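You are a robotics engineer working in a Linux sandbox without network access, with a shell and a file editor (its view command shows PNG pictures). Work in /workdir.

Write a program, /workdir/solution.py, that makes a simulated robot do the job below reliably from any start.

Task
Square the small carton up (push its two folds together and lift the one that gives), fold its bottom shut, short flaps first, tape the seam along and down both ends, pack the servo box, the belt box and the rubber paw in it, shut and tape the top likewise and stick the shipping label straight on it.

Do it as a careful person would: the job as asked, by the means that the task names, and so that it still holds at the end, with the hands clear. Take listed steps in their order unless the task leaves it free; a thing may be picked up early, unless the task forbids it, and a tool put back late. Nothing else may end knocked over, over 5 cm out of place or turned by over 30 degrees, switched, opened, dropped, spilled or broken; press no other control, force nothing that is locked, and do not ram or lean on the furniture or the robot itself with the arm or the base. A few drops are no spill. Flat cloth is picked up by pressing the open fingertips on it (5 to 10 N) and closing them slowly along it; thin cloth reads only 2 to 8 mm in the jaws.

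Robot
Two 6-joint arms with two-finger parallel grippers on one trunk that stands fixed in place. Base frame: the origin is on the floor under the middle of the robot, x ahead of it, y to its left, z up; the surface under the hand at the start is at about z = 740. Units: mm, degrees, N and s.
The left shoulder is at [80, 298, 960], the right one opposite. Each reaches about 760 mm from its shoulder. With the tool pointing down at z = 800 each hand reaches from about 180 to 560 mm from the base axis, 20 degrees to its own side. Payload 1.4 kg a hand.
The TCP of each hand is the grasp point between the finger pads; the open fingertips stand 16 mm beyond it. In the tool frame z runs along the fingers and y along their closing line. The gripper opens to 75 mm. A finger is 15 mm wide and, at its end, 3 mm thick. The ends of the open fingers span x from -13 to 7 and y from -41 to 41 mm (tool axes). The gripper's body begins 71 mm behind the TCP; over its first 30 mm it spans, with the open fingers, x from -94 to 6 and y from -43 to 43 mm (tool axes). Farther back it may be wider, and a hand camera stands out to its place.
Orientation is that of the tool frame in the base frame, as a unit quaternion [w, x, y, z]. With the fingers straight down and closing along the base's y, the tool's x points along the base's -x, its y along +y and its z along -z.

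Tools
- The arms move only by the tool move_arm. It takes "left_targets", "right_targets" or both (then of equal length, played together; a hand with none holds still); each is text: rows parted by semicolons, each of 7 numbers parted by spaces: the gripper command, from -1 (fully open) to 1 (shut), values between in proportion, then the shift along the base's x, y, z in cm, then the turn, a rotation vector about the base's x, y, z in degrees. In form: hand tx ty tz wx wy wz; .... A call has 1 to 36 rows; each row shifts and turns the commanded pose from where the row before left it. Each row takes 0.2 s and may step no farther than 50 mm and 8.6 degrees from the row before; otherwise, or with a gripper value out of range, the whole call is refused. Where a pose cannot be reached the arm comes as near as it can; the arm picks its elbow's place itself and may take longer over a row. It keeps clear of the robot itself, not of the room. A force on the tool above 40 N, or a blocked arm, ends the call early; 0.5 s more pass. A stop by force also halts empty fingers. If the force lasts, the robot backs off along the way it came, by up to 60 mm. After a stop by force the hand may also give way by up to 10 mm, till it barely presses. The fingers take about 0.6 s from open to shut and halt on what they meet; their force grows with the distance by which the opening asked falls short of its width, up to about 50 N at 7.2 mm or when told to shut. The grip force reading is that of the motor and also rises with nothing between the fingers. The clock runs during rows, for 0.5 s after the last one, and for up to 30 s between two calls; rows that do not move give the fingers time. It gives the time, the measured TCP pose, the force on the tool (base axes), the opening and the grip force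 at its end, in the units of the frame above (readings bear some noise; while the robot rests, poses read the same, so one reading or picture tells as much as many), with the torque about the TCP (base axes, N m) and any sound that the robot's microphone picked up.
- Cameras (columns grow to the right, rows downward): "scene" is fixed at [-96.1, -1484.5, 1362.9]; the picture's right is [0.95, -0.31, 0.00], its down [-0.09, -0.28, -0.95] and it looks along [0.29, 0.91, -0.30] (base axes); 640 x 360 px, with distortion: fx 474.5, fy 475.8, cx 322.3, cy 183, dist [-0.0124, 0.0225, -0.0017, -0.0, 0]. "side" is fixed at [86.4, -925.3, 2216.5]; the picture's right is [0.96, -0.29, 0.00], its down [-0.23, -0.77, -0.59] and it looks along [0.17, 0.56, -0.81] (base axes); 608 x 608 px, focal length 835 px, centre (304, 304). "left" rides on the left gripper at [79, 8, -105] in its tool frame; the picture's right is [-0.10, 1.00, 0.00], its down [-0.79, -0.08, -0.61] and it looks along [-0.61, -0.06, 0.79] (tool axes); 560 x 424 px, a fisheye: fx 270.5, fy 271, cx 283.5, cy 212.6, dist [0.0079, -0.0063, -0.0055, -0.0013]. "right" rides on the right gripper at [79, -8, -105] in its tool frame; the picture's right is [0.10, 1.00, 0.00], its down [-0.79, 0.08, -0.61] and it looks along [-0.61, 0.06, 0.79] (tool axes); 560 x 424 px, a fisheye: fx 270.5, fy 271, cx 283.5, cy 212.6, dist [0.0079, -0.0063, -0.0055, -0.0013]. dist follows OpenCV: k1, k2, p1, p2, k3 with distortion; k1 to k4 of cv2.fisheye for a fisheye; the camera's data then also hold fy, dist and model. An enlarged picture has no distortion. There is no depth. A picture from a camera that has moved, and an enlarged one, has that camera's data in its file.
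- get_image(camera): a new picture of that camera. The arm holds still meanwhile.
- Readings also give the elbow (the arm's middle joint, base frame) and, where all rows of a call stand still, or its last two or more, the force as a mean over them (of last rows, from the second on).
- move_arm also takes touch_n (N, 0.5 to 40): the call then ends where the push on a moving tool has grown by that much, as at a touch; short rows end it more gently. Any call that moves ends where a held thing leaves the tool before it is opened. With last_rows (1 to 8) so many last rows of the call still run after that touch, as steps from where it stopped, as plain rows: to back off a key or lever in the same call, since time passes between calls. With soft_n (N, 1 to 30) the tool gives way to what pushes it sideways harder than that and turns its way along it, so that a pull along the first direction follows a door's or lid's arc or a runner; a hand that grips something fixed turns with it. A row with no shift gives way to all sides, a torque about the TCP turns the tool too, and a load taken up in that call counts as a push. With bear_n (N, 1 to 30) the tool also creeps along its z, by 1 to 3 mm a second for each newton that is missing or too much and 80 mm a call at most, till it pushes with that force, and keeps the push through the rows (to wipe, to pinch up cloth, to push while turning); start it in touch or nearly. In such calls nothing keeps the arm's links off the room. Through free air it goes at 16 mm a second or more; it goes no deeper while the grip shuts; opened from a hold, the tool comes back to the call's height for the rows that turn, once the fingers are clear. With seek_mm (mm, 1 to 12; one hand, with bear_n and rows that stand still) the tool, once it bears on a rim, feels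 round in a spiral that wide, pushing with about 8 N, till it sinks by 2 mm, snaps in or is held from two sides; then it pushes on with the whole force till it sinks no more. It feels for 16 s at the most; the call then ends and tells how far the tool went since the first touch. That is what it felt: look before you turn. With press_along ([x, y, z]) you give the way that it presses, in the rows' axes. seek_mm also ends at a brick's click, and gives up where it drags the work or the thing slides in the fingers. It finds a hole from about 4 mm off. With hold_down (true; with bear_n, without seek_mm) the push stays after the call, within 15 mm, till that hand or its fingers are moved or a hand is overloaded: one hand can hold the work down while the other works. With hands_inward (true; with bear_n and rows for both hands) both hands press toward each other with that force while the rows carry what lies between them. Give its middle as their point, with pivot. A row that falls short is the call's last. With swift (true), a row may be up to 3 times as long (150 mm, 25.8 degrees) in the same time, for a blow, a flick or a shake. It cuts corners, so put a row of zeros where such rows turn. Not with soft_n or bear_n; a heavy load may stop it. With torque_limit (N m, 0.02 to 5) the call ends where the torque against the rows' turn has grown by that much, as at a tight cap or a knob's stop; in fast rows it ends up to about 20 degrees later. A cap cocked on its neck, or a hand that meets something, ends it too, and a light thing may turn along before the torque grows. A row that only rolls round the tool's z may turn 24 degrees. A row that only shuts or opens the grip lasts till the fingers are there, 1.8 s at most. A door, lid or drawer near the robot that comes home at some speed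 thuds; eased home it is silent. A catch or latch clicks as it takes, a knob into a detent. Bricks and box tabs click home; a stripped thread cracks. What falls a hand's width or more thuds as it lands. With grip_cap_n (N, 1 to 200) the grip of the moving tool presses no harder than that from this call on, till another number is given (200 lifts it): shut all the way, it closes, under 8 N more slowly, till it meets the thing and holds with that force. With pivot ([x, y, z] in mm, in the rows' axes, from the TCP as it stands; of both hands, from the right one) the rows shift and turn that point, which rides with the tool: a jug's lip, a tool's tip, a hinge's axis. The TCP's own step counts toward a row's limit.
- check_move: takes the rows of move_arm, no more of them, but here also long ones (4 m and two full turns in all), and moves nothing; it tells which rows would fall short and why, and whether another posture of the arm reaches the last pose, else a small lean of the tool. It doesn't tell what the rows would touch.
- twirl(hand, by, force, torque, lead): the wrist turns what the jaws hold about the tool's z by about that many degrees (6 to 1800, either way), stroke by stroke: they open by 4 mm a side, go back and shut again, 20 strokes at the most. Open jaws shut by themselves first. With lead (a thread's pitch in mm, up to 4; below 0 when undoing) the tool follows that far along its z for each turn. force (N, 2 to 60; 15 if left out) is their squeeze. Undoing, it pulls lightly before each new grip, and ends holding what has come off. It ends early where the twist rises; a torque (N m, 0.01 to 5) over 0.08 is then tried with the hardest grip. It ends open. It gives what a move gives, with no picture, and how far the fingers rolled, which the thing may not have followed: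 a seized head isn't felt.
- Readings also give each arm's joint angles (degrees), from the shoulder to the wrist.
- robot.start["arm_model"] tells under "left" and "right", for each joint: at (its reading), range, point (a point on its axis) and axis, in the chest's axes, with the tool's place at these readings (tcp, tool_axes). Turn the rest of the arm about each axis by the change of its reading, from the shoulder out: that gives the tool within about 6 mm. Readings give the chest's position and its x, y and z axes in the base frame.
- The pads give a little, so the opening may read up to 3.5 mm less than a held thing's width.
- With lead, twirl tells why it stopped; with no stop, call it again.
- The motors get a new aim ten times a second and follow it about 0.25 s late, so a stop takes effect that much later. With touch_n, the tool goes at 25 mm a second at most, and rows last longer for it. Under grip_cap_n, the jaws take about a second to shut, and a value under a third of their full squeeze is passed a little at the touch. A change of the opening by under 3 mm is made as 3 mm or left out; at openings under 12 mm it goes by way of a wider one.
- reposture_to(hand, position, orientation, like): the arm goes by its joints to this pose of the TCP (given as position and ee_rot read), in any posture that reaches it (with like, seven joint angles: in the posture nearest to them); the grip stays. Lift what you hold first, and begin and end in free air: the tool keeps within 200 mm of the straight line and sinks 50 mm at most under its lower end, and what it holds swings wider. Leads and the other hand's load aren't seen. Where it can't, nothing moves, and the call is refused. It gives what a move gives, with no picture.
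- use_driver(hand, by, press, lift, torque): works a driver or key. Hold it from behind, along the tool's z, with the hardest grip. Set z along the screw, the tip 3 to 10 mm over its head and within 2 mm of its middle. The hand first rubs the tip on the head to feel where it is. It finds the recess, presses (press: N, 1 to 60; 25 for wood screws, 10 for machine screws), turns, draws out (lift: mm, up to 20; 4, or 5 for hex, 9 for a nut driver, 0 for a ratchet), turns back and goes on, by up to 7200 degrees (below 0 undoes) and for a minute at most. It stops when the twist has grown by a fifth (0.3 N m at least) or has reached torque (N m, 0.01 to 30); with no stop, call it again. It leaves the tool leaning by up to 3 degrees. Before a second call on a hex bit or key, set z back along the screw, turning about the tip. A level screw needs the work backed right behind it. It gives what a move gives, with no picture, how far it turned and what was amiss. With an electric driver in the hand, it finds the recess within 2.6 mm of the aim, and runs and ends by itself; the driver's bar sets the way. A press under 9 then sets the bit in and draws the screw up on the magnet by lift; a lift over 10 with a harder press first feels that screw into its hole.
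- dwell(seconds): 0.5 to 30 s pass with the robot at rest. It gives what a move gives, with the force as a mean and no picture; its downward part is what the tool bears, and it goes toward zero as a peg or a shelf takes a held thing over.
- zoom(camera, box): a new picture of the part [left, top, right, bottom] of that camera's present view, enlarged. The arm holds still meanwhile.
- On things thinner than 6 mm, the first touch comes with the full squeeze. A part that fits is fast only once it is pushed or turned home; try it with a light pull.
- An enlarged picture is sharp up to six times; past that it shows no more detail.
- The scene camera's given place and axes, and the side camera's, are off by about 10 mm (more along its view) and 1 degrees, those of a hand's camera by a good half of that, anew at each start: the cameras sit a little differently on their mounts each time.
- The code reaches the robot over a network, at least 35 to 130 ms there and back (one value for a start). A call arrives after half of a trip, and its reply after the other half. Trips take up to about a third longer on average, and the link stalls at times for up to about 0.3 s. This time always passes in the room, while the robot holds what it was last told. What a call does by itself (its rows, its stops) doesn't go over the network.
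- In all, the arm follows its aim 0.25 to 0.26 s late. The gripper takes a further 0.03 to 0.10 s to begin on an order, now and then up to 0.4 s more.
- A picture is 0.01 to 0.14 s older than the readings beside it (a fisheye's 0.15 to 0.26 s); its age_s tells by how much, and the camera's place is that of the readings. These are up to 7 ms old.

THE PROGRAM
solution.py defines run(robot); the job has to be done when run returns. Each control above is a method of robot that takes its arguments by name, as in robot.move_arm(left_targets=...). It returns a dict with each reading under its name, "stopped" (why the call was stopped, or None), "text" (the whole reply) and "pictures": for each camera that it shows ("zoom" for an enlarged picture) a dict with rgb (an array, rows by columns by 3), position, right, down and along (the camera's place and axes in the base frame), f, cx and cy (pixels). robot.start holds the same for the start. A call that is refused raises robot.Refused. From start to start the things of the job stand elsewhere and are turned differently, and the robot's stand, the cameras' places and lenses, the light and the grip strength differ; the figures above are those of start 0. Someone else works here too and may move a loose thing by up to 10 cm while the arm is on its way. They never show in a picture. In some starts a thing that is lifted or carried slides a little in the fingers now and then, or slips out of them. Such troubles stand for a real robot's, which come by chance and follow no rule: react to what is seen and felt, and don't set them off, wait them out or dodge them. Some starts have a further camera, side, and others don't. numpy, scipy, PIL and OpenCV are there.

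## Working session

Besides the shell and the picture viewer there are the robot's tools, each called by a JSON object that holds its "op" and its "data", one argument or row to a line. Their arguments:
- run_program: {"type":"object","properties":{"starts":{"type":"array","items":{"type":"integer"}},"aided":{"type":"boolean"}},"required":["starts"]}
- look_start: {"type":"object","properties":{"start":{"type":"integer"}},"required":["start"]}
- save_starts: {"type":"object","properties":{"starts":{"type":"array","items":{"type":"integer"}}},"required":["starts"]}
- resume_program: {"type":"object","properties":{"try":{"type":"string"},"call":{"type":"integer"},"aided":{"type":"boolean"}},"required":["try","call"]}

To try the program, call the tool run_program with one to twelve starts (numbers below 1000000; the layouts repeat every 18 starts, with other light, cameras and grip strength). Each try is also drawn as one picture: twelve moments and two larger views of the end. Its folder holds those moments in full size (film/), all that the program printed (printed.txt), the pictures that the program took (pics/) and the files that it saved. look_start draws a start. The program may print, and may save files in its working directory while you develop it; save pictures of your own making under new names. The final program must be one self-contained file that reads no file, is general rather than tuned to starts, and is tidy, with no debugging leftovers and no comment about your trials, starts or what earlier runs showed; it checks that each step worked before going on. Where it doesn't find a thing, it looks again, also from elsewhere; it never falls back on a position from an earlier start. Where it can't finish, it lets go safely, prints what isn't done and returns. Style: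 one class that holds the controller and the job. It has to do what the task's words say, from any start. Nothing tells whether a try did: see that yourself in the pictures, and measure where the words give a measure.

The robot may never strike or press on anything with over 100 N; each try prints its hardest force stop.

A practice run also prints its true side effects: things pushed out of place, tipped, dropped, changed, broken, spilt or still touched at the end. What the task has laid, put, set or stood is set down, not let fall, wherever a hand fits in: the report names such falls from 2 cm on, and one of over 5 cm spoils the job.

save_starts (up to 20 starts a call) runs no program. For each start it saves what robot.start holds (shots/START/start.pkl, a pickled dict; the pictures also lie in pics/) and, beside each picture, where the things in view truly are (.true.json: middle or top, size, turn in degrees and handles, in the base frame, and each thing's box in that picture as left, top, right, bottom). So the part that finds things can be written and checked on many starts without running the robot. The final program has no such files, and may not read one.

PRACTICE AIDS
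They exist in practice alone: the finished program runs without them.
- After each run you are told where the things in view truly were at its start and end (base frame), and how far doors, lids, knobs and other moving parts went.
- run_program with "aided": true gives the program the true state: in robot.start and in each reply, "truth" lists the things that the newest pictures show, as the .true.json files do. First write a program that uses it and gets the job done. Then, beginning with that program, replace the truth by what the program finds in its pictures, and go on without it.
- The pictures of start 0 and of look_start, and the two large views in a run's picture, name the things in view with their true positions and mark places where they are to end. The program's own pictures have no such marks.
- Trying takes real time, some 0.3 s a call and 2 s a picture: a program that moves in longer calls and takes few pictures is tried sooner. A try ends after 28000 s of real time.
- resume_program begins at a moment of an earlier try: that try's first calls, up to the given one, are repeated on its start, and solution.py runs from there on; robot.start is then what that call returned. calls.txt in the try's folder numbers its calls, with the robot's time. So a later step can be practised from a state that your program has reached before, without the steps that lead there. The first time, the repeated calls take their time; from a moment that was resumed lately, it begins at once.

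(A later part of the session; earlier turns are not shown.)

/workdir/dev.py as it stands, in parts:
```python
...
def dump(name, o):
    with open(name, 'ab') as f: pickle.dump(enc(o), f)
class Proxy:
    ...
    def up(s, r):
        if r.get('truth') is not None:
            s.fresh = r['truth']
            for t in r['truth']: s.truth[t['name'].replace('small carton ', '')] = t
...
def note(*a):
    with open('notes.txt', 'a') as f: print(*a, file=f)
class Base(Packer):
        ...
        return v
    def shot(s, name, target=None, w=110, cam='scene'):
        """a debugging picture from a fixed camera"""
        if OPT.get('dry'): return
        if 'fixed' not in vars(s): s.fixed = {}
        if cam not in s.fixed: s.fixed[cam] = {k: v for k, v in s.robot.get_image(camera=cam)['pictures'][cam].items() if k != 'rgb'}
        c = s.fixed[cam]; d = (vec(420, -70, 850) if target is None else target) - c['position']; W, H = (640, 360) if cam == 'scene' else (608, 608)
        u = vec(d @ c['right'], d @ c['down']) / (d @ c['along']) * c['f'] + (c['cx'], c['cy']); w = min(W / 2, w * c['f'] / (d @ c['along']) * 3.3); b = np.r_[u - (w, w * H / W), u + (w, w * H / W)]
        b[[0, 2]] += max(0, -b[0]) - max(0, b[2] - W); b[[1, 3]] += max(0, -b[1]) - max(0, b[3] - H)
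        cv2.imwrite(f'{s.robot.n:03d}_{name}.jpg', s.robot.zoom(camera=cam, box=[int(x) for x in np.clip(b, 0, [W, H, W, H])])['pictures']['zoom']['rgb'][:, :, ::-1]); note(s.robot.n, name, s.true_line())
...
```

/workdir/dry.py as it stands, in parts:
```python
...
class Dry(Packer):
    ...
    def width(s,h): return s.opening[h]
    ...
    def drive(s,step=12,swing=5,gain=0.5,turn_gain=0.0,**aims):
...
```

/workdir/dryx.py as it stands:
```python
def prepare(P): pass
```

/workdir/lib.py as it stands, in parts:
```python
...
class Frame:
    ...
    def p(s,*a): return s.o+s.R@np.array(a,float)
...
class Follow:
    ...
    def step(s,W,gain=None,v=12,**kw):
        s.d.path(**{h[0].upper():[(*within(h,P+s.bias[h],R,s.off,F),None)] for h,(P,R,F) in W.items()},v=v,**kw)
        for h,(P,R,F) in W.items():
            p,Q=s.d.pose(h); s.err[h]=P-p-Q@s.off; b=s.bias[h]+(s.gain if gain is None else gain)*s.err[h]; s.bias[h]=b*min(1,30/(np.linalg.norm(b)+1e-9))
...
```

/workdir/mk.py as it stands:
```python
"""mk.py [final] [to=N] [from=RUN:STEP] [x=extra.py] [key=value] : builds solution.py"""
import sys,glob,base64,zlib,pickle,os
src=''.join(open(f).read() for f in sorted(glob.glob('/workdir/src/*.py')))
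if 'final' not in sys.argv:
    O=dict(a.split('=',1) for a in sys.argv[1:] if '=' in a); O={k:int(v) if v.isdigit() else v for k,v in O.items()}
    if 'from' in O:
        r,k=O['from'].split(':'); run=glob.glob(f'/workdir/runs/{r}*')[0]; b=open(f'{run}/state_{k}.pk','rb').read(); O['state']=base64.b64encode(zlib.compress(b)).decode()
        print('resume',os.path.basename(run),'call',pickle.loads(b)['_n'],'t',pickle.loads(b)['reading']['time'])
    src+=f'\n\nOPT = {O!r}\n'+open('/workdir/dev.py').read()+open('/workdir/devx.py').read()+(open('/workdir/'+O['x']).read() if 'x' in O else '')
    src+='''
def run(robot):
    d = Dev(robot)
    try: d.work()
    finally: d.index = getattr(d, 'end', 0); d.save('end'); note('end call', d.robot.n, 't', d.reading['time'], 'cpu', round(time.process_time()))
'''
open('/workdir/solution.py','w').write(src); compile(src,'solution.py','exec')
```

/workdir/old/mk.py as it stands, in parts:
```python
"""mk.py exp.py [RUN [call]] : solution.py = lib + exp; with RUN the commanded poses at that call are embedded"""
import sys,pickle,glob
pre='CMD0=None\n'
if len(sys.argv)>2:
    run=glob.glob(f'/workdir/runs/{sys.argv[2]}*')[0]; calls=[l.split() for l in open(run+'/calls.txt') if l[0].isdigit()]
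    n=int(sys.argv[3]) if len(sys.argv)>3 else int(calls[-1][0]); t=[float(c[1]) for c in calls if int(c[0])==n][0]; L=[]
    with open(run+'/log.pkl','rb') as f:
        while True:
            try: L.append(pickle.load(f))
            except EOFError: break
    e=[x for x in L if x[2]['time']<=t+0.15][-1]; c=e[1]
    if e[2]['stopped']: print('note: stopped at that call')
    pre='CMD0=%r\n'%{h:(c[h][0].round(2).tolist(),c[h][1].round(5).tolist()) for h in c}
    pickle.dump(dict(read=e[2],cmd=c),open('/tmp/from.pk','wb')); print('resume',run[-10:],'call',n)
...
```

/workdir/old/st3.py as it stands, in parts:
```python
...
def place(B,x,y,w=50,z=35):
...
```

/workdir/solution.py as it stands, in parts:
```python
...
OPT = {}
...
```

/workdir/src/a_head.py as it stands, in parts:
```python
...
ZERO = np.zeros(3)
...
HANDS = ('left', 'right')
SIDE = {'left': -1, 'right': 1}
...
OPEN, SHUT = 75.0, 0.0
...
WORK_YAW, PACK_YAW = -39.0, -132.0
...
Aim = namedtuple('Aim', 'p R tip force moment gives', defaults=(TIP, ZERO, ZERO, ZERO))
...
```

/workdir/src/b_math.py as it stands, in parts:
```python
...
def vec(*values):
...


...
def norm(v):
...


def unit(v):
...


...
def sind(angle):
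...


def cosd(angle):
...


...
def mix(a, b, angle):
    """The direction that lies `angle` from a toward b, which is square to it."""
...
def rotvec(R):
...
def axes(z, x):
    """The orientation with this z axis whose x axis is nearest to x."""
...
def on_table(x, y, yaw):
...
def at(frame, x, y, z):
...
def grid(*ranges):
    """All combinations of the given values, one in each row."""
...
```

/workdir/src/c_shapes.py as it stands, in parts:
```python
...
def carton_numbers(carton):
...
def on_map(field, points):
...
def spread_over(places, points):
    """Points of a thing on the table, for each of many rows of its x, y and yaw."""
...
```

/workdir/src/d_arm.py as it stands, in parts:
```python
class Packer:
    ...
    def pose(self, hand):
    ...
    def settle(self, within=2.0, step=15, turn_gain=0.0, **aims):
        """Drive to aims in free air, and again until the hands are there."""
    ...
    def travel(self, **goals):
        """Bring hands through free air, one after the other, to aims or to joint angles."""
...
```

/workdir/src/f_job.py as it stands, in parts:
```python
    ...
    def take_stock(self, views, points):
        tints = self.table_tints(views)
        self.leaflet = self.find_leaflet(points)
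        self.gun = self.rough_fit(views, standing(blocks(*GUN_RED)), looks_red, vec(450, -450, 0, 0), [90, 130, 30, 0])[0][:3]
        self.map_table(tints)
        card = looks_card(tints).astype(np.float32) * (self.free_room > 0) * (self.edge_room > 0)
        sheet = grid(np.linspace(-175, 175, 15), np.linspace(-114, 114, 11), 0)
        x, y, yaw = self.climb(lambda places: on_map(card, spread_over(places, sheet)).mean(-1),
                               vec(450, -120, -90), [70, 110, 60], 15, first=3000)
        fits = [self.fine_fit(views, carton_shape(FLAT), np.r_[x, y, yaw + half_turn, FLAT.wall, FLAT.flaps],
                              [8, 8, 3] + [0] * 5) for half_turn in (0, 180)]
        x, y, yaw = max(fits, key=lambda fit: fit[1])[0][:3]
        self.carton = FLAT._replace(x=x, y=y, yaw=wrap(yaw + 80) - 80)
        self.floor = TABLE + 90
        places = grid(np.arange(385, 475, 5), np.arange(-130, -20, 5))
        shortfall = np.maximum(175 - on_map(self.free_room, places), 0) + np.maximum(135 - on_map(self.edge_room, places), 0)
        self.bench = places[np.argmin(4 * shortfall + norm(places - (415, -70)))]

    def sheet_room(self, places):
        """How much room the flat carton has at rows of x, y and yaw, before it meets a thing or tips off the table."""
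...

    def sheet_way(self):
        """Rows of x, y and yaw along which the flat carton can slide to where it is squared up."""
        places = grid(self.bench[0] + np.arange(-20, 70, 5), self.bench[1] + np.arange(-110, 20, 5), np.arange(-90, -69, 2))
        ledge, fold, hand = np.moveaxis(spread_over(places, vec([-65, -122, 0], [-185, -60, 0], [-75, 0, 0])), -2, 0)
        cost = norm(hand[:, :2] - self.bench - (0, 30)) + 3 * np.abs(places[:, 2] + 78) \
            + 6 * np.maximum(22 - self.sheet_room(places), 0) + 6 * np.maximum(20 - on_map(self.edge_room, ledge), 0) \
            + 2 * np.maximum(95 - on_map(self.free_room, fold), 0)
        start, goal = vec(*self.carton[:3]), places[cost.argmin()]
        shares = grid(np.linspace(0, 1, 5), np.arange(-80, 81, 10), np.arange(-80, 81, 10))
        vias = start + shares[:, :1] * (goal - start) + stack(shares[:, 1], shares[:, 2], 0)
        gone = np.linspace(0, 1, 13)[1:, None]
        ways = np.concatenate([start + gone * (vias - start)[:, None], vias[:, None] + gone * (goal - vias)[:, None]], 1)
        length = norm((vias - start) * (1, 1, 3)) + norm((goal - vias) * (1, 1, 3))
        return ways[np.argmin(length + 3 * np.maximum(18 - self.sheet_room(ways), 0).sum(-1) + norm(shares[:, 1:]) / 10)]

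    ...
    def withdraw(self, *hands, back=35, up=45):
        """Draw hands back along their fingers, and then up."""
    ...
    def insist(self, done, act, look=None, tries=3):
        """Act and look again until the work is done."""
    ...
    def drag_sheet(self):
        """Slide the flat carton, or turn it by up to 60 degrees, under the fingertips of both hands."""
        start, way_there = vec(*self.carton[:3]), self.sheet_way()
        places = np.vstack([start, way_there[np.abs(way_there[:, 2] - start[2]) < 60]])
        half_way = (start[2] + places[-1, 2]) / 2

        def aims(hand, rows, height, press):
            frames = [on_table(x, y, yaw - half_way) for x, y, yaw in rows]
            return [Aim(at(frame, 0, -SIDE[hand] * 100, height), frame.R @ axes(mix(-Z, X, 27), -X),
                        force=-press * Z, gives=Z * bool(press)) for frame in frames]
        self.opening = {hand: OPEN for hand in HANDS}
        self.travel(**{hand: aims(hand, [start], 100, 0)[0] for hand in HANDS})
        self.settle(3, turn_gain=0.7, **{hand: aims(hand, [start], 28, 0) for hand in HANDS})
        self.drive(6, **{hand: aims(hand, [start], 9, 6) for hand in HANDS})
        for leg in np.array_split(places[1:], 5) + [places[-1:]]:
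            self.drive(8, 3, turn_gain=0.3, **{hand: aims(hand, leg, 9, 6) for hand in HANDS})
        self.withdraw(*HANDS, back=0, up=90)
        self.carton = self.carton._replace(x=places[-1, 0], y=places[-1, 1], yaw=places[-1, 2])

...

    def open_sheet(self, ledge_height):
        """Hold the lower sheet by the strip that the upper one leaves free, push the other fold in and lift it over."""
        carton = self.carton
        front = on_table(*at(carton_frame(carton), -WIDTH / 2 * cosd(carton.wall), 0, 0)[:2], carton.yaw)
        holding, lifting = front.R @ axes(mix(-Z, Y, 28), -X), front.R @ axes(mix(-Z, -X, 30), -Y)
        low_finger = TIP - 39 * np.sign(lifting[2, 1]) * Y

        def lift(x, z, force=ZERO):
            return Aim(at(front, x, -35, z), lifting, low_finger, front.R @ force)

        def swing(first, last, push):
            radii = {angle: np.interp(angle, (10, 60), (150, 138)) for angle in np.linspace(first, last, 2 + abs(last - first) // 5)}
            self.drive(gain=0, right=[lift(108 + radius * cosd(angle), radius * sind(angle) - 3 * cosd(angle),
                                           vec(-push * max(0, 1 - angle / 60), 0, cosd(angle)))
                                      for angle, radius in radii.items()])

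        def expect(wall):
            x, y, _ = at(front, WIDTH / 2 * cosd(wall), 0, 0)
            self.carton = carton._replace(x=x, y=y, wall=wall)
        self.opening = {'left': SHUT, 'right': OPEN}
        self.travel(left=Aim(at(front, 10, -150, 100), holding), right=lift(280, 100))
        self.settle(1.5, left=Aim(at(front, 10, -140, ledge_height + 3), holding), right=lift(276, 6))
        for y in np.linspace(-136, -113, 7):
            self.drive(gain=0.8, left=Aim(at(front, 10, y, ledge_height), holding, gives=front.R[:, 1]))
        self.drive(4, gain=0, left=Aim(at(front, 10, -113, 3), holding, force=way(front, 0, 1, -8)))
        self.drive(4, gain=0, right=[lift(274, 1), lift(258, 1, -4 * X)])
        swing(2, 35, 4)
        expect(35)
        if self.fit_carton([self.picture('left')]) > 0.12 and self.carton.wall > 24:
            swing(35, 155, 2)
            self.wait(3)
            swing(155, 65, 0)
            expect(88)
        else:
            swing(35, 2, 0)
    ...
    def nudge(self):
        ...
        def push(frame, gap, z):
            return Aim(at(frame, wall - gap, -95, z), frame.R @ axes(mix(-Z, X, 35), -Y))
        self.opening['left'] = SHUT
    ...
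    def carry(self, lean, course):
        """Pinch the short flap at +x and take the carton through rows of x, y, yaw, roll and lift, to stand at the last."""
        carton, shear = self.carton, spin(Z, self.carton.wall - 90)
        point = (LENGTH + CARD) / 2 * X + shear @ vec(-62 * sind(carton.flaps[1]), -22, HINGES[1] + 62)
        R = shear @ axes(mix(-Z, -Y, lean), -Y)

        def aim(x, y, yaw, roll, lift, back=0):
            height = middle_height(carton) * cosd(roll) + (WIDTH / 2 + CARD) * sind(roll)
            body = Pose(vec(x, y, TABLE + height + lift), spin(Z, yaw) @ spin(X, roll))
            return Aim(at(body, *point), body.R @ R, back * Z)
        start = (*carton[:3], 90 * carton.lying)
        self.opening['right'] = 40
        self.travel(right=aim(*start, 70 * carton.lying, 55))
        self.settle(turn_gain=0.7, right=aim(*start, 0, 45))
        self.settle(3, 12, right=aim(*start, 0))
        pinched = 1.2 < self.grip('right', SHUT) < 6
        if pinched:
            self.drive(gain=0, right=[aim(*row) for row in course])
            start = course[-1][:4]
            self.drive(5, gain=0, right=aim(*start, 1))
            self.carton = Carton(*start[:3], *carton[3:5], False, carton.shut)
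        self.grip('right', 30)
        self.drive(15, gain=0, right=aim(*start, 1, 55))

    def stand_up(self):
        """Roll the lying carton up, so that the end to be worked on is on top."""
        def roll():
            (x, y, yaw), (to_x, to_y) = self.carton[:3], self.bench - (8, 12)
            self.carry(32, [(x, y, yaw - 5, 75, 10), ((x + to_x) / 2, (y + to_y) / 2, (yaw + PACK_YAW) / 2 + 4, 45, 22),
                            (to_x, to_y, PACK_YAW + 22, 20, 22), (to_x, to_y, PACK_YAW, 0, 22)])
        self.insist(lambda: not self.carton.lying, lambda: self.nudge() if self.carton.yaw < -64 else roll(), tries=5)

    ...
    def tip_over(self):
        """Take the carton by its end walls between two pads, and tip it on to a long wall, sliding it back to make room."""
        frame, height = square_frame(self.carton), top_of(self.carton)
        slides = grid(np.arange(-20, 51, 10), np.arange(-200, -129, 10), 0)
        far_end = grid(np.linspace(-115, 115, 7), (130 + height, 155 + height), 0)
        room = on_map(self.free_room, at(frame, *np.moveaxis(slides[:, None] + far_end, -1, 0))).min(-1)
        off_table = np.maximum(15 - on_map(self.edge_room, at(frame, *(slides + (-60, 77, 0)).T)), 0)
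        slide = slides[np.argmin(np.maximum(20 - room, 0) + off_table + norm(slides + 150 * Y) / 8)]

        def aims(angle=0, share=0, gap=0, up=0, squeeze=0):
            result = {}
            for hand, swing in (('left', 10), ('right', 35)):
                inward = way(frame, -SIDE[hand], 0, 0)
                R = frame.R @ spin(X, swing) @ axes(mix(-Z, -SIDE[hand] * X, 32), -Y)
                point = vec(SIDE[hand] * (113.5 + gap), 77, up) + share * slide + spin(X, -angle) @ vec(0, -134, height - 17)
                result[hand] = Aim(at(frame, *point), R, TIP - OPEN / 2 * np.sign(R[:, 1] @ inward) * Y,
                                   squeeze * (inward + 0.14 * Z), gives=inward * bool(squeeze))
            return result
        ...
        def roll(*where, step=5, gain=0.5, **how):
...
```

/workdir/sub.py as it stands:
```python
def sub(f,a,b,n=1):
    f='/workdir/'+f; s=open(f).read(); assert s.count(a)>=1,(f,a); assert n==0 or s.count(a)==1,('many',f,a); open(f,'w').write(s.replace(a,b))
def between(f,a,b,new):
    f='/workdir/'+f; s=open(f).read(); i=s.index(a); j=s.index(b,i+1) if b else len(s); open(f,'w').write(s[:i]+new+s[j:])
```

```bash
cd /workdir; python3 - <<'E'
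from sub import *
f='src/f_job.py'
sub(f,"holding, lifting = front.R @ axes(mix(-Z, Y, 28), -X), front.R","holding, lifting = front.R @ axes(vec(0.24, 0.53, -1), -X), front.R")
sub(f,"at(front, x, -35, z), lifting","at(front, x, -25, z), lifting")
sub(f,"at(front, 10, ","at(front, 5, ",0)
sub(f,"lift(258, 1, -4 * X)]","lift(258, 1, -3 * X)]"); sub(f,"swing(2, 35, 4)","swing(2, 35, 3)")
sub(f,"frame.R @ axes(mix(-Z, X, 35), -Y))","frames[0].R @ axes(vec(0.8, -0.1, -1), -Y))")
sub(f,"""        R = shear @ axes(mix(-Z, -Y, lean), -Y)

        def aim(x, y, yaw, roll, lift, back=0):
""","""
        def aim(x, y, yaw, roll, lift, back=0, lean=lean):
""")
sub(f,"body.R @ R, back * Z)","body.R @ shear @ axes(mix(-Z, -Y, lean), -Y), back * Z)")
sub(f,"self.drive(15, gain=0, right=aim(*start, 1, 55))","self.drive(15, gain=0, right=aim(*start, 1, 55, min(lean, 5) if pinched else lean))")
between(f,"        def roll():","        self.insist(lambda: not self.carton.lying",'''        def roll():
            start, goal = vec(*self.carton[:3]), np.r_[self.bench - (8, 12), PACK_YAW if self.carton.shut else -150]
            self.carry(32, [(*start + share * (goal - start), angle, lift)
                            for share, angle, lift in ((0.06, 75, 10), (0.45, 45, 22), (0.75, 20, 22), (1, 0, 16))])
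''')
sub(f,"(('left', 10), ('right', 35))","(('left', 10), ('right', 44))")
E
python3 dry.py 440 -90 4 5 9 10 | cut -c1-150;  python3 dry.py all "[(x,y) for x in (400,430,465) for y in (-40,-80,-120)]"
```

```text
   4 18 carry r [ 325 -138  971] q[19  7 87 84 85 81] rlean -2
   5 0 settle r [ 325 -138  970] q[ 34   7  87  84 105  96] rlean -2
   5 8 carry r [ 512 -177  971] q[ 14  40  39  84  81 -34] rlean -4
   9 4 tip_over r [ 466 -251  928] q[ -8  31  80  85  36 -79] rlean -4
   9 5 tip_over r [ 426 -315  936] q[-21  19  96  84  37 -99] rlean -10
   9 6 tip_over r [ 446 -291  941] q[-15  23  89  85  36 -91] rlean -7
   9 7 tip_over r [ 474 -257  944] q[ -9  29  79  85  35 -81] rlean -8
   9 8 tip_over r [ 504 -222  938] q[ -3  37  67  85  34 -71] rlean -4
   9 13 tip_over r [ 591 -157  929] q[  3  57  34  78  36 -59] rlean -8
[440. -90.] 3:rlean -10 arms 34 | 4:rlean -2 | 5:rlean -4 | 6:rlean -14 | 7:arms 26 | 8:arms 6 | 9:rlean -10
[400. -40.] 3:arms 37 rlean -2 lbeam 3 | 4:lbeam -9 | 5:rlean -4 | 6:rlean -10 | 7:arms 25 | 8:arms 6 | 9:llean -16 rlean -4 | 14:arms 25 | 15:arms 5
[400. -80.] 3:arms 38 rlean -4 lbeam 3 | 4:lbeam -8 | 5:rlean -2 | 6:rlean -10 | 7:arms 26 | 8:arms 6 | 9 FAIL the left hand cannot reach [ 212. -159.  936.] ['insist', 'tip_over', 'drive', 'command']
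[ 400. -120.] 3:arms 23 rlean -8 lbeam 4 | 4:lbeam -8 | 6:rlean -10 | 7:arms 26 | 8:arms 6 | 9 FAIL the left hand cannot reach [ 212. -199.  936.] ['insist', 'tip_over', 'drive', 'command']
[430. -40.] 3:arms 34 rlean -6 | 4:rlean -2 | 5:rlean -4 | 6:rlean -14 | 7:arms 25 | 8:arms 6 | 9:rlean -6 | 13:rlean -4 | 14:arms 26 | 15:arms 5
[430. -80.] 3:arms 35 rlean -8 | 5:rlean -4 | 6:rlean -12 | 7:arms 26 | 8:arms 6 | 9:rlean -10 | 13:rlean -4 | 14:arms 26 | 15:arms 5
[ 430. -120.] 3:arms 33 rlean -10 | 4:rlean -2 | 5:rlean -2 | 6:llean -4 rlean -12 | 7:arms 26 | 8:arms 6 | 9:arms 24 rlean -14 | 13:rlean -2 | 14:arms 26 | 15:arms 5
[465. -40.] 3:arms 30 rlean -10 | 4:rlean -2 | 5:rlean -10 | 6:rlean -18 | 7:arms 26 | 8:llean -6 arms 5 | 9:rlean -12 | 12:rlean -2 | 13:rlean -10 | 14:arms 26 | 15:arms 6
[465. -80.] 3:arms 31 rlean -12 | 4:rlean -2 | 5:rlean -8 | 6:llean -2 rlean -18 | 7:llean -2 arms 26 | 8:llean -6 arms 6 | 9:rlean -14 | 13:rlean -8 | 14:arms 26 | 15:arms 5
[ 465. -120.] 2:llean -2 | 3:arms 33 rlean -14 | 4:rlean -2 | 5:rlean -6 | 6:llean -6 rlean -18 | 7:llean -6 arms 26 | 8:llean -8 arms 6 | 9:arms 36 rlean -14 | 13:rlean -8 | 14:arms 26 | 15:arms 5
```

```bash
cd /workdir; python3 - <<'E'
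from sub import *
f='src/f_job.py'
sub(f,"""        slide = slides[np.argmin(np.maximum(20 - room, 0) + off_table + norm(slides + 150 * Y) / 8)]
""","""        too_near = np.maximum(240 - at(frame, *(slides + (-113, 8, 0)).T)[:, 0], 0)
        slide = slides[np.argmin(np.maximum(20 - room, 0) + off_table + 3 * too_near + norm(slides + 150 * Y) / 8)]
""")
sub(f,"np.arange(385, 475, 5), np.arange(-130, -20, 5)","np.arange(405, 475, 5), np.arange(-120, -30, 5)")
sub(f,"norm(places - (415, -70))","norm(places - (425, -70))")
E
cat > devx.py <<'E'
def true_numbers(T, c):
    """the carton's numbers from truth, for the posture that c claims"""
    t = T['small carton']; g = lambda k: T[k]['now'] if k in T else np.nan
    a = next((v for v in (g('left wall'), g('right wall'), 180 - g('back wall')) if not np.isnan(v)), 90); F = on_table(*t['centre'][:2], t['yaw'])
    if not c.shut: p = at(F, 76 * cosd(a), 0 if c.lying else 76.75 * sind(a), 0); fl = [g(f'{w} bottom flap') for w in ('left', 'right', 'front', 'back')]
    else: a = 180 - a; p = at(F, -76 * cosd(a), 0 if c.lying else -76.75 * sind(a), 0); fl = [g(f'{w} top flap') for w in ('left', 'right', 'back', 'front')]
    return np.r_[p[:2], t['yaw'], a, fl]
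def fmt(a): return ' '.join(f'{x:.0f}' for x in a)
class Dev(Base):
    def calibrate(s, views):
        points = super().calibrate(views); dump('survey.pk', dict(errors=s.errors, points=points, poses=[(v.n, v.p, v.R) for v in views])); return points
    def take_stock(s, *a):
        super().take_stock(*a); note('bench', s.bench, 'gun', s.gun, 'carton', fmt(s.carton[:3]))
    def fit_carton(s, views, *a, **k):
        before = s.carton; t = time.process_time(); score = super().fit_carton(views, *a, **k); n = carton_numbers(s.carton)
        dump('fits.pk', dict(views=[v.n for v in views], before=before, after=s.carton, score=score, truth=dict(s.robot.truth), tag=s.robot.tag, wood=s.wood))
        tr = f' true {fmt(true_numbers(s.robot.truth, s.carton))} z {s.robot.truth["small carton"]["centre"][2]:.0f}' if 'small carton' in s.robot.truth else ''
        note(s.robot.n, f'  carton {score:.2f} guess {fmt(carton_numbers(before))} fit {fmt(n)}{tr} {time.process_time() - t:.1f}s'); return score
    def fit_gun(s, views, *a):
        ok = super().fit_gun(views, *a); t = s.robot.truth.get('red tape gun'); note(s.robot.n, '  gun', ok, fmt(s.gun), t and (t['centre'], t['yaw'], t['tilt'])); return ok
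    def gun_in_hand(s, held):
        h = super().gun_in_hand(held); note(s.robot.n, '  in hand', h.p - held.p, rotvec(h.R @ held.R.T), h is held); return h
    def drive(s, *a, **k):
        try: m = super().drive(*a, **k)
        except BaseException as e:
            with open('moves.txt', 'a') as f: print(s.robot.n, 'FAILED', e, file=f)
            raise
        with open('moves.txt', 'a') as f:
            fr = sys._getframe(1); fr = fr.f_back if fr.f_code.co_name in ('settle', 'roll', 'swing') else fr
            print(s.robot.n, fr.f_code.co_name, *[f"| {h[0]} at {fmt(at(s.pose(h), *(k[h][-1] if isinstance(k[h], list) else k[h]).tip))} miss {fmt(m[h])} lag {fmt(s.lag[h])} F {fmt(s.reading[h + '_wrist_force'])} w {s.width(h):.1f}" for h in m], s.heard, file=f)
        return m
    def steps(s):
        def shown(i, name, step):
            def go():
                try: step()
                finally:
                    if OPT.get('shots', 1): s.shot(f's{s.index}')
            return go
        return [(n, shown(i, n, f)) for i, (n, f) in enumerate(super().steps())]
import sys
E
python3 mk.py to=4
```

```text
(no output)
```

{"op": "run_program", "data": {
  "starts": [2],
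  "aided": true
}}

```text
start 2: the program ran to its end; ended at 307 s after 151 calls; force stops 0; side effects: none; picture: runs/058_start2/film.png
truly, at the start (base frame, mm): small carton middle [511.0, -93.0, 742.0], turned -179.0 degrees; servo box middle [440.0, 171.0, 764.0], turned 150.0 degrees; small carton inside top [510.0, -51.0, 818.0], turned -179.0 degrees; belt box middle [352.0, 130.0, 761.0], turned 145.0 degrees; rubber paw middle [352.0, 226.0, 764.0], turned -33.0 degrees; shipping label middle [552.0, 205.0, 815.0], turned -90.0 degrees; small carton back wall middle [361.0, -97.0, 751.0], turned to 178.0 degrees (shut 90.0, open 0.0); small carton right top flap middle [328.0, -180.0, 744.0], turned to -0.0 degrees (shut 90.0, open 0.0); small carton back top flap middle [363.0, -183.0, 751.0], turned to 0.0 degrees (shut 90.0, open 0.0); small carton right bottom flap middle [324.0, -15.0, 744.0], turned to -0.0 degrees (shut 90.0, open 0.0); small carton back bottom flap middle [359.0, -10.0, 751.0], turned to 0.0 degrees (shut 90.0, open 0.0); small carton front top flap middle [513.0, -179.0, 742.0], turned to 0.0 degrees (shut 90.0, open 0.0); small carton front bottom flap middle [509.0, -7.0, 742.0], turned to 0.0 degrees (shut 90.0, open 0.0); small carton left wall middle [546.0, -92.0, 748.0], turned to 2.0 degrees (shut 90.0, open 0.0); small carton left top flap middle [548.0, -175.0, 748.0], turned to 0.0 degrees (shut 90.0, open 0.0); small carton left bottom flap middle [544.0, -10.0, 748.0], turned to 0.0 degrees (shut 90.0, open 0.0)
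truly, at the end (base frame, mm): small carton middle [436.0, -112.0, 742.0], turned -92.0 degrees; servo box middle [440.0, 171.0, 764.0], turned 150.0 degrees; small carton inside top [394.0, -111.0, 818.0], turned -92.0 degrees; belt box middle [352.0, 130.0, 761.0], turned 145.0 degrees; rubber paw middle [352.0, 226.0, 764.0], turned -33.0 degrees; shipping label middle [552.0, 205.0, 815.0], turned -90.0 degrees; small carton left bottom flap middle [355.0, -75.0, 748.0], turned to 0.2 degrees (shut 90.0, open 0.0); small carton left wall middle [437.0, -77.0, 748.0], turned to 2.0 degrees (shut 90.0, open 0.0); small carton front bottom flap middle [350.0, -110.0, 742.0], turned to 0.1 degrees (shut 90.0, open 0.0); small carton back bottom flap middle [345.0, -259.0, 751.0], turned to 0.3 degrees (shut 90.0, open 0.0); small carton right bottom flap middle [348.0, -295.0, 744.0], turned to 0.1 degrees (shut 90.0, open 0.0); small carton back wall middle [431.0, -262.0, 751.0], turned to 178.0 degrees (shut 90.0, open 0.0); small carton left top flap middle [519.0, -79.0, 748.0], turned to 0.0 degrees (shut 90.0, open 0.0); small carton front top flap middle [522.0, -115.0, 742.0], turned to 0.1 degrees (shut 90.0, open 0.0); small carton back top flap middle [518.0, -264.0, 751.0], turned to 0.3 degrees (shut 90.0, open 0.0); order board middle [376.0, 167.0, 744.0], turned 147.0 degrees
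truly, parts that move: small carton back wall turns from 90 (shut) to 0 (open) degrees: 178 at the start, 178 to 178 on the way, 178 at the end; small carton right top flap turns from 90 (shut) to 0 (open) degrees: -0 at the start, -0.2 to 0.1 on the way, 0.1 at the end; small carton back top flap turns from 90 (shut) to 0 (open) degrees: 0 at the start, 0 to 0.7 on the way, 0.3 at the end; small carton right bottom flap turns from 90 (shut) to 0 (open) degrees: -0 at the start, -0 to 0.1 on the way, 0.1 at the end; small carton back bottom flap turns from 90 (shut) to 0 (open) degrees: 0 at the start, 0 to 0.5 on the way, 0.3 at the end; small carton front top flap turns from 90 (shut) to 0 (open) degrees: 0 at the start, 0 to 0.1 on the way, 0.1 at the end; small carton front bottom flap turns from 90 (shut) to 0 (open) degrees: 0 at the start, -0.1 to 0.1 on the way, 0.1 at the end; small carton left wall turns from 90 (shut) to 0 (open) degrees: 2 at the start, 2 to 2 on the way, 2 at the end
Could not lay the flat carton out: 5 tries did not do it. Not done: lay the flat carton out; square the carton up; stand it on its top.
```

```bash
cd /workdir/runs/058*; grep -v "^  \|^Trace" notes.txt | cut -c1-170; cut -c1-190 moves.txt | sed -n 1,36p
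```

```text
== 0 survey the table call 0 t 0.0 cpu 0
bench [ 430. -115.] gun [ 478.7 -448.4   -1.4] carton 435 -83 -177
42   gun True 475 -440 2 ([468.0, -454.0, 769.0], 0.0, 0)
46   carton 0.24 guess 435 -83 -177 2 0 0 0 0 fit 431 -83 -177 2 0 0 0 0 true 435 -94 -179 2 0 -0 0 0 z 742 0.3s
48 s0 wall 2 b 0 0 0 0 t 0 0 0 0 [511.0, -93.0, 742.0] -179.0 0
== 1 lay the tape gun ready call 48 t 123.3 cpu 15
50   gun True 472 -441 1 ([468.0, -454.0, 769.0], 0.0, 0)
63   gun True 473 -593 30 ([458.0, -608.0, 769.0], 28.0, 0)
64 s1 wall 2 b 0 0 0 0 t 0 0 0 0 [511.0, -93.0, 742.0] -179.0 0
== 2 lay the flat carton out call 64 t 151.6 cpu 15
80   carton 0.25 guess 389 -190 -119 2 0 0 0 0 fit 395 -174 -135 2 0 0 0 0 true 392 -185 -136 2 0 -0 0 0 z 742 0.3s
97   carton 0.25 guess 430 -180 -78 2 0 0 0 0 fit 426 -174 -96 2 0 0 0 0 true 425 -187 -98 2 0 0 -0 0 z 742 0.3s
114   carton 0.26 guess 430 -180 -78 2 0 0 0 0 fit 432 -175 -92 2 0 0 0 0 true 430 -188 -94 2 0 0 0 0 z 742 0.3s
131   carton 0.27 guess 430 -180 -78 2 0 0 0 0 fit 433 -175 -90 2 0 0 0 0 true 431 -188 -93 2 0 0 0 0 z 742 0.3s
148   carton 0.27 guess 430 -180 -78 2 0 0 0 0 fit 434 -176 -90 2 0 0 0 0 true 433 -188 -92 2 0 0 0 0 z 742 0.3s
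RuntimeError: 5 tries did not do it

149 s2 wall 2 b 0 0 0 0 t 0 0 0 0 [436.0, -112.0, 742.0] -92.0 0
end call 151 t 307.4 cpu 19
51 take_gun | r at 417 -459 810 miss -3 2 -6 lag -2 1 -5 0 0 -0 F -0 -0 0 w 62.3 
52 take_gun | r at 415 -457 805 miss -0 -0 -1 lag -2 1 -6 0 0 -0 F 0 0 1 w 62.3 
53 take_gun | r at 415 -457 761 miss -1 1 1 lag -3 2 -5 0 0 -0 F -0 -0 2 w 62.3 
55 shift_gun | r at 424 -644 781 miss 3 2 -1 lag -3 2 -5 0 0 -0 F -3 4 -3 w 21.8 
56 lay_gun | r at 424 -644 781 miss 3 2 -1 lag -1 3 -6 1 0 0 F -2 4 -4 w 21.8 
57 lay_gun | r at 427 -645 781 miss 1 3 -1 lag -0 6 -7 1 -0 0 F 1 0 -4 w 21.8 
58 lay_gun | r at 428 -644 781 miss -1 2 -1 lag -1 7 -8 2 0 -0 F 0 -0 -4 w 21.8 
59 lay_gun | r at 428 -640 762 miss -1 -2 0 lag -1 7 -8 2 0 -0 F -1 -0 1 w 21.8 
61 lay_gun | r at 424 -633 853 miss 3 -9 19 lag -1 7 -8 2 0 -0 F 0 0 -2 w 74.6 
67 drag_sheet | l at 481 2 776 miss -1 3 -8 lag -1 2 -6 0 0 0 F 0 -1 1 w 74.9 | r at 384 -167 771 miss -1 -3 -3 lag -1 -3 -2 -1 0 -0 F -0 -2 2 w 74.6 
68 drag_sheet | l at 479 3 769 miss 0 1 -1 lag -1 3 -7 0 0 0 F 2 -2 0 w 74.9 | r at 383 -170 768 miss -0 -0 -0 lag -1 -3 -2 -1 0 -0 F -1 0 1 w 74.6 
69 drag_sheet | l at 473 8 751 miss 7 -3 -2 lag 3 2 -7 0 0 0 F -3 4 10 w 74.8 | r at 375 -175 752 miss 8 4 -3 lag 3 -1 -2 -1 0 -0 F -6 -3 14 w 74.2 
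70 drag_sheet | l at 463 0 754 miss -15 -15 -5 lag -5 -6 -7 -0 1 0 F 0 4 12 w 74.5 | r at 387 -190 751 miss 3 -16 -2 lag 4 -9 -2 -1 -0 -1 F -4 5 16 w 74.3 
71 drag_sheet | l at 432 -32 753 miss -19 -5 -4 lag -15 -8 -7 -0 2 -1 F 3 4 7 w 74.5 | r at 407 -233 751 miss -8 -4 -2 lag 0 -11 -2 -2 0 -1 F -0 4 10 w 74.5 
72 drag_sheet | l at 388 -65 753 miss -9 -0 -4 lag -19 -8 -7 -0 2 -1 F 2 4 6 w 74.8 | r at 412 -262 751 miss -5 -1 -2 lag -2 -12 -2 -2 0 -1 F -2 2 8 w 74.6 
73 drag_sheet | l at 350 -97 753 miss -5 -1 -4 lag -22 -9 -7 -0 3 -1 F 1 5 9 w 74.8 | r at 417 -284 751 miss -1 -2 -2 lag -2 -13 -2 -2 1 -1 F -0 2 8 w 74.8 
74 drag_sheet | l at 347 -98 753 miss -7 -4 -4 lag -25 -11 -7 -0 3 -0 F 0 6 9 w 74.8 | r at 422 -281 750 miss 16 4 -1 lag 6 -11 -2 -2 -0 -0 F -3 1 12 w 74.8 
75 drag_sheet | l at 347 -98 754 miss -7 -4 -5 lag -25 -13 -7 -0 3 1 F 2 4 9 w 74.8 | r at 422 -280 749 miss 15 2 -0 lag 13 -10 -2 -3 -1 -0 F -6 -0 14 w 74.8 
76 withdraw | l at 356 -89 832 miss -9 -9 11 lag 0 0 0 0 0 0 F 1 -3 -1 w 74.9 | r at 417 -278 832 miss 5 -1 7 lag 0 0 0 0 0 0 F 0 -0 -2 w 74.6 
83 drag_sheet | l at 453 -82 774 miss -11 -4 -6 lag -9 -3 -5 1 1 4 F 0 0 1 w 74.9 | r at 348 -261 769 miss -1 -1 -1 lag -1 -1 -1 -0 0 -0 F 2 0 -0 w 75.0 
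84 drag_sheet | l at 447 -82 766 miss -4 -4 2 lag -12 -6 -3 1 1 6 F -4 5 0 w 74.9 | r at 347 -262 768 miss 1 0 0 lag -0 -0 -0 -0 0 -0 F -1 -0 0 w 75.0 
85 drag_sheet | l at 442 -85 766 miss 1 -1 2 lag -11 -7 -2 0 1 6 F -3 4 0 w 74.9 | r at 347 -262 768 miss 1 0 0 lag 0 -0 0 -0 0 -0 F -1 -1 0 w 75.0 
86 drag_sheet | l at 436 -81 752 miss 7 -5 -3 lag -8 -10 -2 0 1 6 F 0 2 9 w 74.8 | r at 337 -263 752 miss 11 2 -3 lag 5 1 0 -0 0 -0 F -7 -2 19 w 74.5 
87 drag_sheet | l at 433 -80 752 miss 4 -11 -3 lag -6 -15 -2 -0 0 6 F -2 5 11 w 74.5 | r at 343 -267 751 miss 18 -8 -2 lag 14 -3 0 -1 -1 -0 F -10 0 25 w 74.6 
88 drag_sheet | l at 431 -83 756 miss -0 -13 -7 lag -6 -22 -2 -1 -0 6 F -5 10 12 w 74.3 | r at 352 -273 749 miss 22 -15 0 lag 25 -11 0 -2 -3 -1 F -10 5 27 w 74.9 
89 drag_sheet | l at 429 -92 755 miss -13 0 -6 lag -12 -22 -2 -1 0 6 F 0 3 11 w 74.3 | r at 385 -289 749 miss 19 -2 0 lag 25 -12 0 -2 -5 -1 F -13 0 27 w 75.0 
90 drag_sheet | l at 408 -87 755 miss -11 -1 -6 lag -18 -22 -2 -2 1 6 F -0 7 7 w 74.8 | r at 419 -286 748 miss 26 4 1 lag 25 -10 0 -2 -6 -1 F -13 -1 26 w 74.9 
91 drag_sheet | l at 387 -90 756 miss -5 -2 -7 lag -20 -23 -2 -2 1 5 F -2 7 8 w 74.9 | r at 453 -277 748 miss 25 9 1 lag 25 -5 0 -2 -7 -1 F -12 -3 24 w 75.0 
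92 drag_sheet | l at 387 -90 755 miss -4 -2 -6 lag -23 -24 -2 -2 2 5 F 4 -2 10 w 74.8 | r at 453 -277 749 miss 25 9 0 lag 25 -1 0 -2 -8 -0 F -8 -5 25 w 75.0 
93 withdraw | l at 396 -82 834 miss -9 -9 12 lag 0 0 0 0 0 0 F 2 -4 -1 w 74.9 | r at 449 -277 832 miss 4 -0 7 lag 0 0 0 0 0 0 F 0 -1 -2 w 75.0 
100 drag_sheet | l at 453 -69 774 miss -11 -6 -6 lag -9 -5 -5 0 1 4 F -0 -1 1 w 74.6 | r at 412 -272 771 miss -2 -0 -3 lag -1 -0 -2 -0 0 -0 F -0 1 2 w 75.0 
101 drag_sheet | l at 443 -70 764 miss -2 -5 4 lag -11 -9 -2 0 1 6 F 1 -0 -0 w 74.6 | r at 411 -272 768 miss -1 -0 -0 lag -2 -1 -3 -0 0 -0 F 0 -0 1 w 75.0 
102 drag_sheet | l at 443 -76 768 miss -1 1 0 lag -11 -9 -1 0 1 6 F -4 4 1 w 74.6 | r at 410 -272 767 miss 0 -0 1 lag -2 -1 -2 -0 0 -0 F -0 1 1 w 75.0 
103 drag_sheet | l at 437 -72 751 miss 5 -3 -2 lag -9 -10 -1 0 1 6 F -4 5 8 w 74.5 | r at 400 -274 751 miss 11 1 -2 lag 4 -0 -2 -0 0 -0 F -6 -0 17 w 74.8 
104 drag_sheet | l at 436 -72 751 miss 3 -3 -2 lag -8 -11 -1 -0 1 6 F -3 6 9 w 74.3 | r at 402 -274 751 miss 12 0 -2 lag 10 0 -2 -0 -1 -0 F -8 -2 18 w 74.8 
105 drag_sheet | l at 435 -72 752 miss 1 -3 -3 lag -7 -13 -1 -0 0 6 F 1 1 9 w 74.3 | r at 404 -274 751 miss 14 -1 -2 lag 17 -0 -2 -0 -2 -0 F -10 -1 22 w 74.8 
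```

```bash
cd /workdir; python3 - <<'E'
from sub import *
f='src/f_job.py'
between(f,"    def sheet_way(self):","        shares = grid(",'''    def sheet_cost(self, places):
        """How badly rows of x, y and yaw suit the flat carton for being squared up."""
        ledge, fold, tube = np.moveaxis(spread_over(places, vec([-70, -122, 0], [-185, -60, 0], [-75, 0, 0])), -2, 0)
        return norm(tube[..., :2] - self.bench - (0, 30)) + 3 * np.abs(places[..., 2] + 78) \\
            + 6 * np.maximum(22 - self.sheet_room(places), 0) + 6 * np.maximum(20 - on_map(self.edge_room, ledge), 0) \\
            + 2 * np.maximum(95 - on_map(self.free_room, fold), 0) + 2 * np.maximum(295 - ledge[..., 0], 0)

    def sheet_way(self):
        """Rows of x, y and yaw along which the flat carton can slide to where it is squared up."""
        places = grid(self.bench[0] + np.arange(-20, 70, 5), self.bench[1] + np.arange(-110, 20, 5), np.arange(-90, -69, 2))
        start, goal = vec(*self.carton[:3]), places[self.sheet_cost(places).argmin()]
''')
between(f,"        def aims(hand, rows, height, press):","    def open_sheet",'''        def aim(hand, place, height):
            frame = on_table(place[0], place[1], place[2] - half_way)
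            return Aim(at(frame, 0, -SIDE[hand] * 100, height), frame.R @ axes(mix(-Z, X, 25), -X))

        def dragging(hand):
            aims = [aim(hand, place, 8) for place in places]
            pulls = unit(np.diff([step.p for step in aims], axis=0))
            return [step._replace(force=3.6 * pull - 5 * Z) for step, pull in zip(aims, [ZERO, *pulls])]
        self.opening = {hand: OPEN for hand in HANDS}
        self.travel(**{hand: aim(hand, start, 100) for hand in HANDS})
        self.settle(3, turn_gain=0.7, **{hand: aim(hand, start, 26) for hand in HANDS})
        self.drive(7, 3, gain=0, **{hand: dragging(hand) for hand in HANDS})
        self.withdraw(*HANDS, back=0, up=90)
        self.carton = self.carton._replace(x=places[-1, 0], y=places[-1, 1], yaw=places[-1, 2])

    def lay_out(self):
        self.insist(lambda: self.sheet_cost(vec(*self.carton[:3])) < self.sheet_cost(self.sheet_way()[-1]) + 40,
                    self.drag_sheet, tries=6)

''')
sub(f,"places = np.vstack([start, way_there[np.abs(way_there[:, 2] - start[2]) < 60]])","places = np.vstack([start, way_there[np.abs(way_there[:, 2] - start[2]) < 60][::-2][::-1]])")
sub('dev.py',"    def shot(s, name, target=None, w=110, cam='scene'):","    def shot(s, name, target=None, w=100, cam='scene'):")
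E
python3 mk.py from=058:2 to=4
```

```text
resume 058_start2 call 64 t 151.6
```

{"op": "resume_program", "data": {
  "try": "058_start2",
  "call": 64,
  "aided": true
}}

```text
start 2: the program ran to its end; ended at 342 s after 87 calls; force stops 0; side effects: none; picture: runs/059_start2/film.png
truly, at the start (base frame, mm): small carton middle [511.0, -93.0, 742.0], turned -179.0 degrees; servo box middle [440.0, 171.0, 764.0], turned 150.0 degrees; small carton inside top [510.0, -51.0, 818.0], turned -179.0 degrees; belt box middle [352.0, 130.0, 761.0], turned 145.0 degrees; rubber paw middle [352.0, 226.0, 764.0], turned -33.0 degrees; shipping label middle [552.0, 205.0, 815.0], turned -90.0 degrees; small carton back wall middle [361.0, -97.0, 751.0], turned to 178.0 degrees (shut 90.0, open 0.0); small carton right top flap middle [328.0, -180.0, 744.0], turned to -0.0 degrees (shut 90.0, open 0.0); small carton back top flap middle [363.0, -183.0, 751.0], turned to 0.0 degrees (shut 90.0, open 0.0); small carton right bottom flap middle [324.0, -15.0, 744.0], turned to -0.0 degrees (shut 90.0, open 0.0); small carton back bottom flap middle [359.0, -10.0, 751.0], turned to 0.0 degrees (shut 90.0, open 0.0); small carton front top flap middle [513.0, -179.0, 742.0], turned to 0.0 degrees (shut 90.0, open 0.0); small carton front bottom flap middle [509.0, -7.0, 742.0], turned to 0.0 degrees (shut 90.0, open 0.0); small carton left wall middle [546.0, -92.0, 748.0], turned to 2.0 degrees (shut 90.0, open 0.0); small carton left top flap middle [548.0, -175.0, 748.0], turned to 0.0 degrees (shut 90.0, open 0.0); small carton left bottom flap middle [544.0, -10.0, 748.0], turned to 0.0 degrees (shut 90.0, open 0.0)
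truly, at the end (base frame, mm): small carton middle [404.0, -55.0, 864.0], turned -152.0 degrees; servo box middle [440.0, 171.0, 764.0], turned 150.0 degrees; small carton inside top [440.0, -123.0, 906.0], turned -152.0 degrees; belt box middle [352.0, 130.0, 761.0], turned 145.0 degrees; rubber paw middle [352.0, 226.0, 764.0], turned -33.0 degrees; shipping label middle [552.0, 205.0, 815.0], turned -90.0 degrees; small carton right bottom flap middle [331.0, -180.0, 946.0], turned to -0.6 degrees (shut 90.0, open 0.0); small carton front bottom flap middle [404.0, -55.0, 950.0], turned to 0.0 degrees (shut 90.0, open 0.0); small carton back bottom flap middle [456.0, -199.0, 950.0], turned to 0.3 degrees (shut 90.0, open 0.0); small carton right wall middle [331.0, -180.0, 864.0], turned to 81.6 degrees (shut 90.0, open 0.0); small carton left bottom flap middle [528.0, -75.0, 946.0], turned to 1.4 degrees (shut 90.0, open 0.0); small carton back wall middle [456.0, -200.0, 864.0], turned to 98.4 degrees (shut 90.0, open 0.0); small carton left wall middle [529.0, -75.0, 864.0], turned to 81.6 degrees (shut 90.0, open 0.0); small carton right top flap middle [331.0, -180.0, 782.0], turned to -0.0 degrees (shut 90.0, open 0.0); small carton front top flap middle [404.0, -56.0, 778.0], turned to 1.4 degrees (shut 90.0, open 0.0); small carton back top flap middle [457.0, -200.0, 778.0], turned to -0.5 degrees (shut 90.0, open 0.0)
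truly, parts that move: small carton back wall turns from 90 (shut) to 0 (open) degrees: 178 at the start, 45 to 178 on the way, 98.4 at the end; small carton right top flap turns from 90 (shut) to 0 (open) degrees: -0 at the start, -0 to -0 on the way, -0 at the end; small carton back top flap turns from 90 (shut) to 0 (open) degrees: 0 at the start, -0.8 to 0.5 on the way, -0.5 at the end; small carton right bottom flap turns from 90 (shut) to 0 (open) degrees: -0 at the start, -0.6 to 1.3 on the way, -0.6 at the end; small carton back bottom flap turns from 90 (shut) to 0 (open) degrees: 0 at the start, 0 to 1.6 on the way, 0.3 at the end; small carton front top flap turns from 90 (shut) to 0 (open) degrees: 0 at the start, 0 to 1.7 on the way, 1.4 at the end; small carton front bottom flap turns from 90 (shut) to 0 (open) degrees: 0 at the start, -0.1 to 0.1 on the way, 0 at the end; small carton left wall turns from 90 (shut) to 0 (open) degrees: 2 at the start, 2 to 135.1 on the way, 81.6 at the end
a move ended early: out of reach; looking again
The carton is packed, taped and labelled.
```

```bash
cd /workdir; cat > n.sh <<'E'
#!/bin/bash
# n.sh [run] : notes of the newest run
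d=/workdir/runs/$(ls -t /workdir/runs | grep "^$1" | head -1); grep -v "^  \|^Trace\|^$" $d/notes.txt | cut -c1-${2:-180}
E
chmod +x n.sh; ./n.sh
```

```text
== 2 lay the flat carton out call 64 t 151.6 cpu 0
75   carton 0.25 guess 389 -190 -119 2 0 0 0 0 fit 399 -182 -128 2 0 0 0 0 true 395 -192 -130 2 0 -0 0 0 z 742 0.3s
86   carton 0.24 guess 430 -180 -78 2 0 0 0 0 fit 423 -180 -86 2 0 0 0 0 true 422 -191 -88 2 0 0 0 0 z 742 0.3s
96   carton 0.27 guess 430 -180 -78 2 0 0 0 0 fit 430 -178 -78 2 0 0 0 0 true 427 -191 -80 2 0 0 0 0 z 742 0.3s
97 s2 wall 2 b 0 0 0 0 t 0 0 0 0 [414.0, -116.0, 742.0] -80.0 0
== 3 square the carton up call 97 t 230.8 cpu 3
112   carton 0.33 guess 427 -165 -78 35 0 0 0 0 fit 438 -170 -77 29 -2 -1 -1 1 true 433 -177 -79 30 0 0 -0 0 z 743 0.2s
120   carton 0.28 guess 415 -107 -78 88 0 0 0 0 fit 421 -101 -77 89 2 2 -1 -1 true 421 -113 -79 89 0 0 -0 0 z 742 0.3s
121 s3 wall 89 b 0 0 0 0 t 0 0 0 0 [421.0, -112.0, 742.0] -79.0 0
== 4 stand it on its top call 121 t 280.8 cpu 3
132   carton 0.11 guess 421 -101 -77 89 2 2 -1 -1 fit 421 -101 -77 89 2 2 -1 -1 true 443 -168 -59 80 2 0 0 0 z 742 0.3s
136   carton 0.25 guess 421 -101 -77 89 2 2 -1 -1 fit 444 -155 -58 80 2 2 -2 2 true 443 -168 -59 80 2 0 0 0 z 742 0.5s
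150   carton 0.24 guess 422 -127 -150 80 2 2 -2 2 fit 430 -118 -150 81 3 2 -0 3 true 430 -127 -152 82 1 -1 0 0 z 864 0.4s
151 s4 wall 82 b 1 -1 0 0 t 0 0 1 0 [404.0, -55.0, 864.0] -152.0 90
end call 151 t 341.7 cpu 5
```

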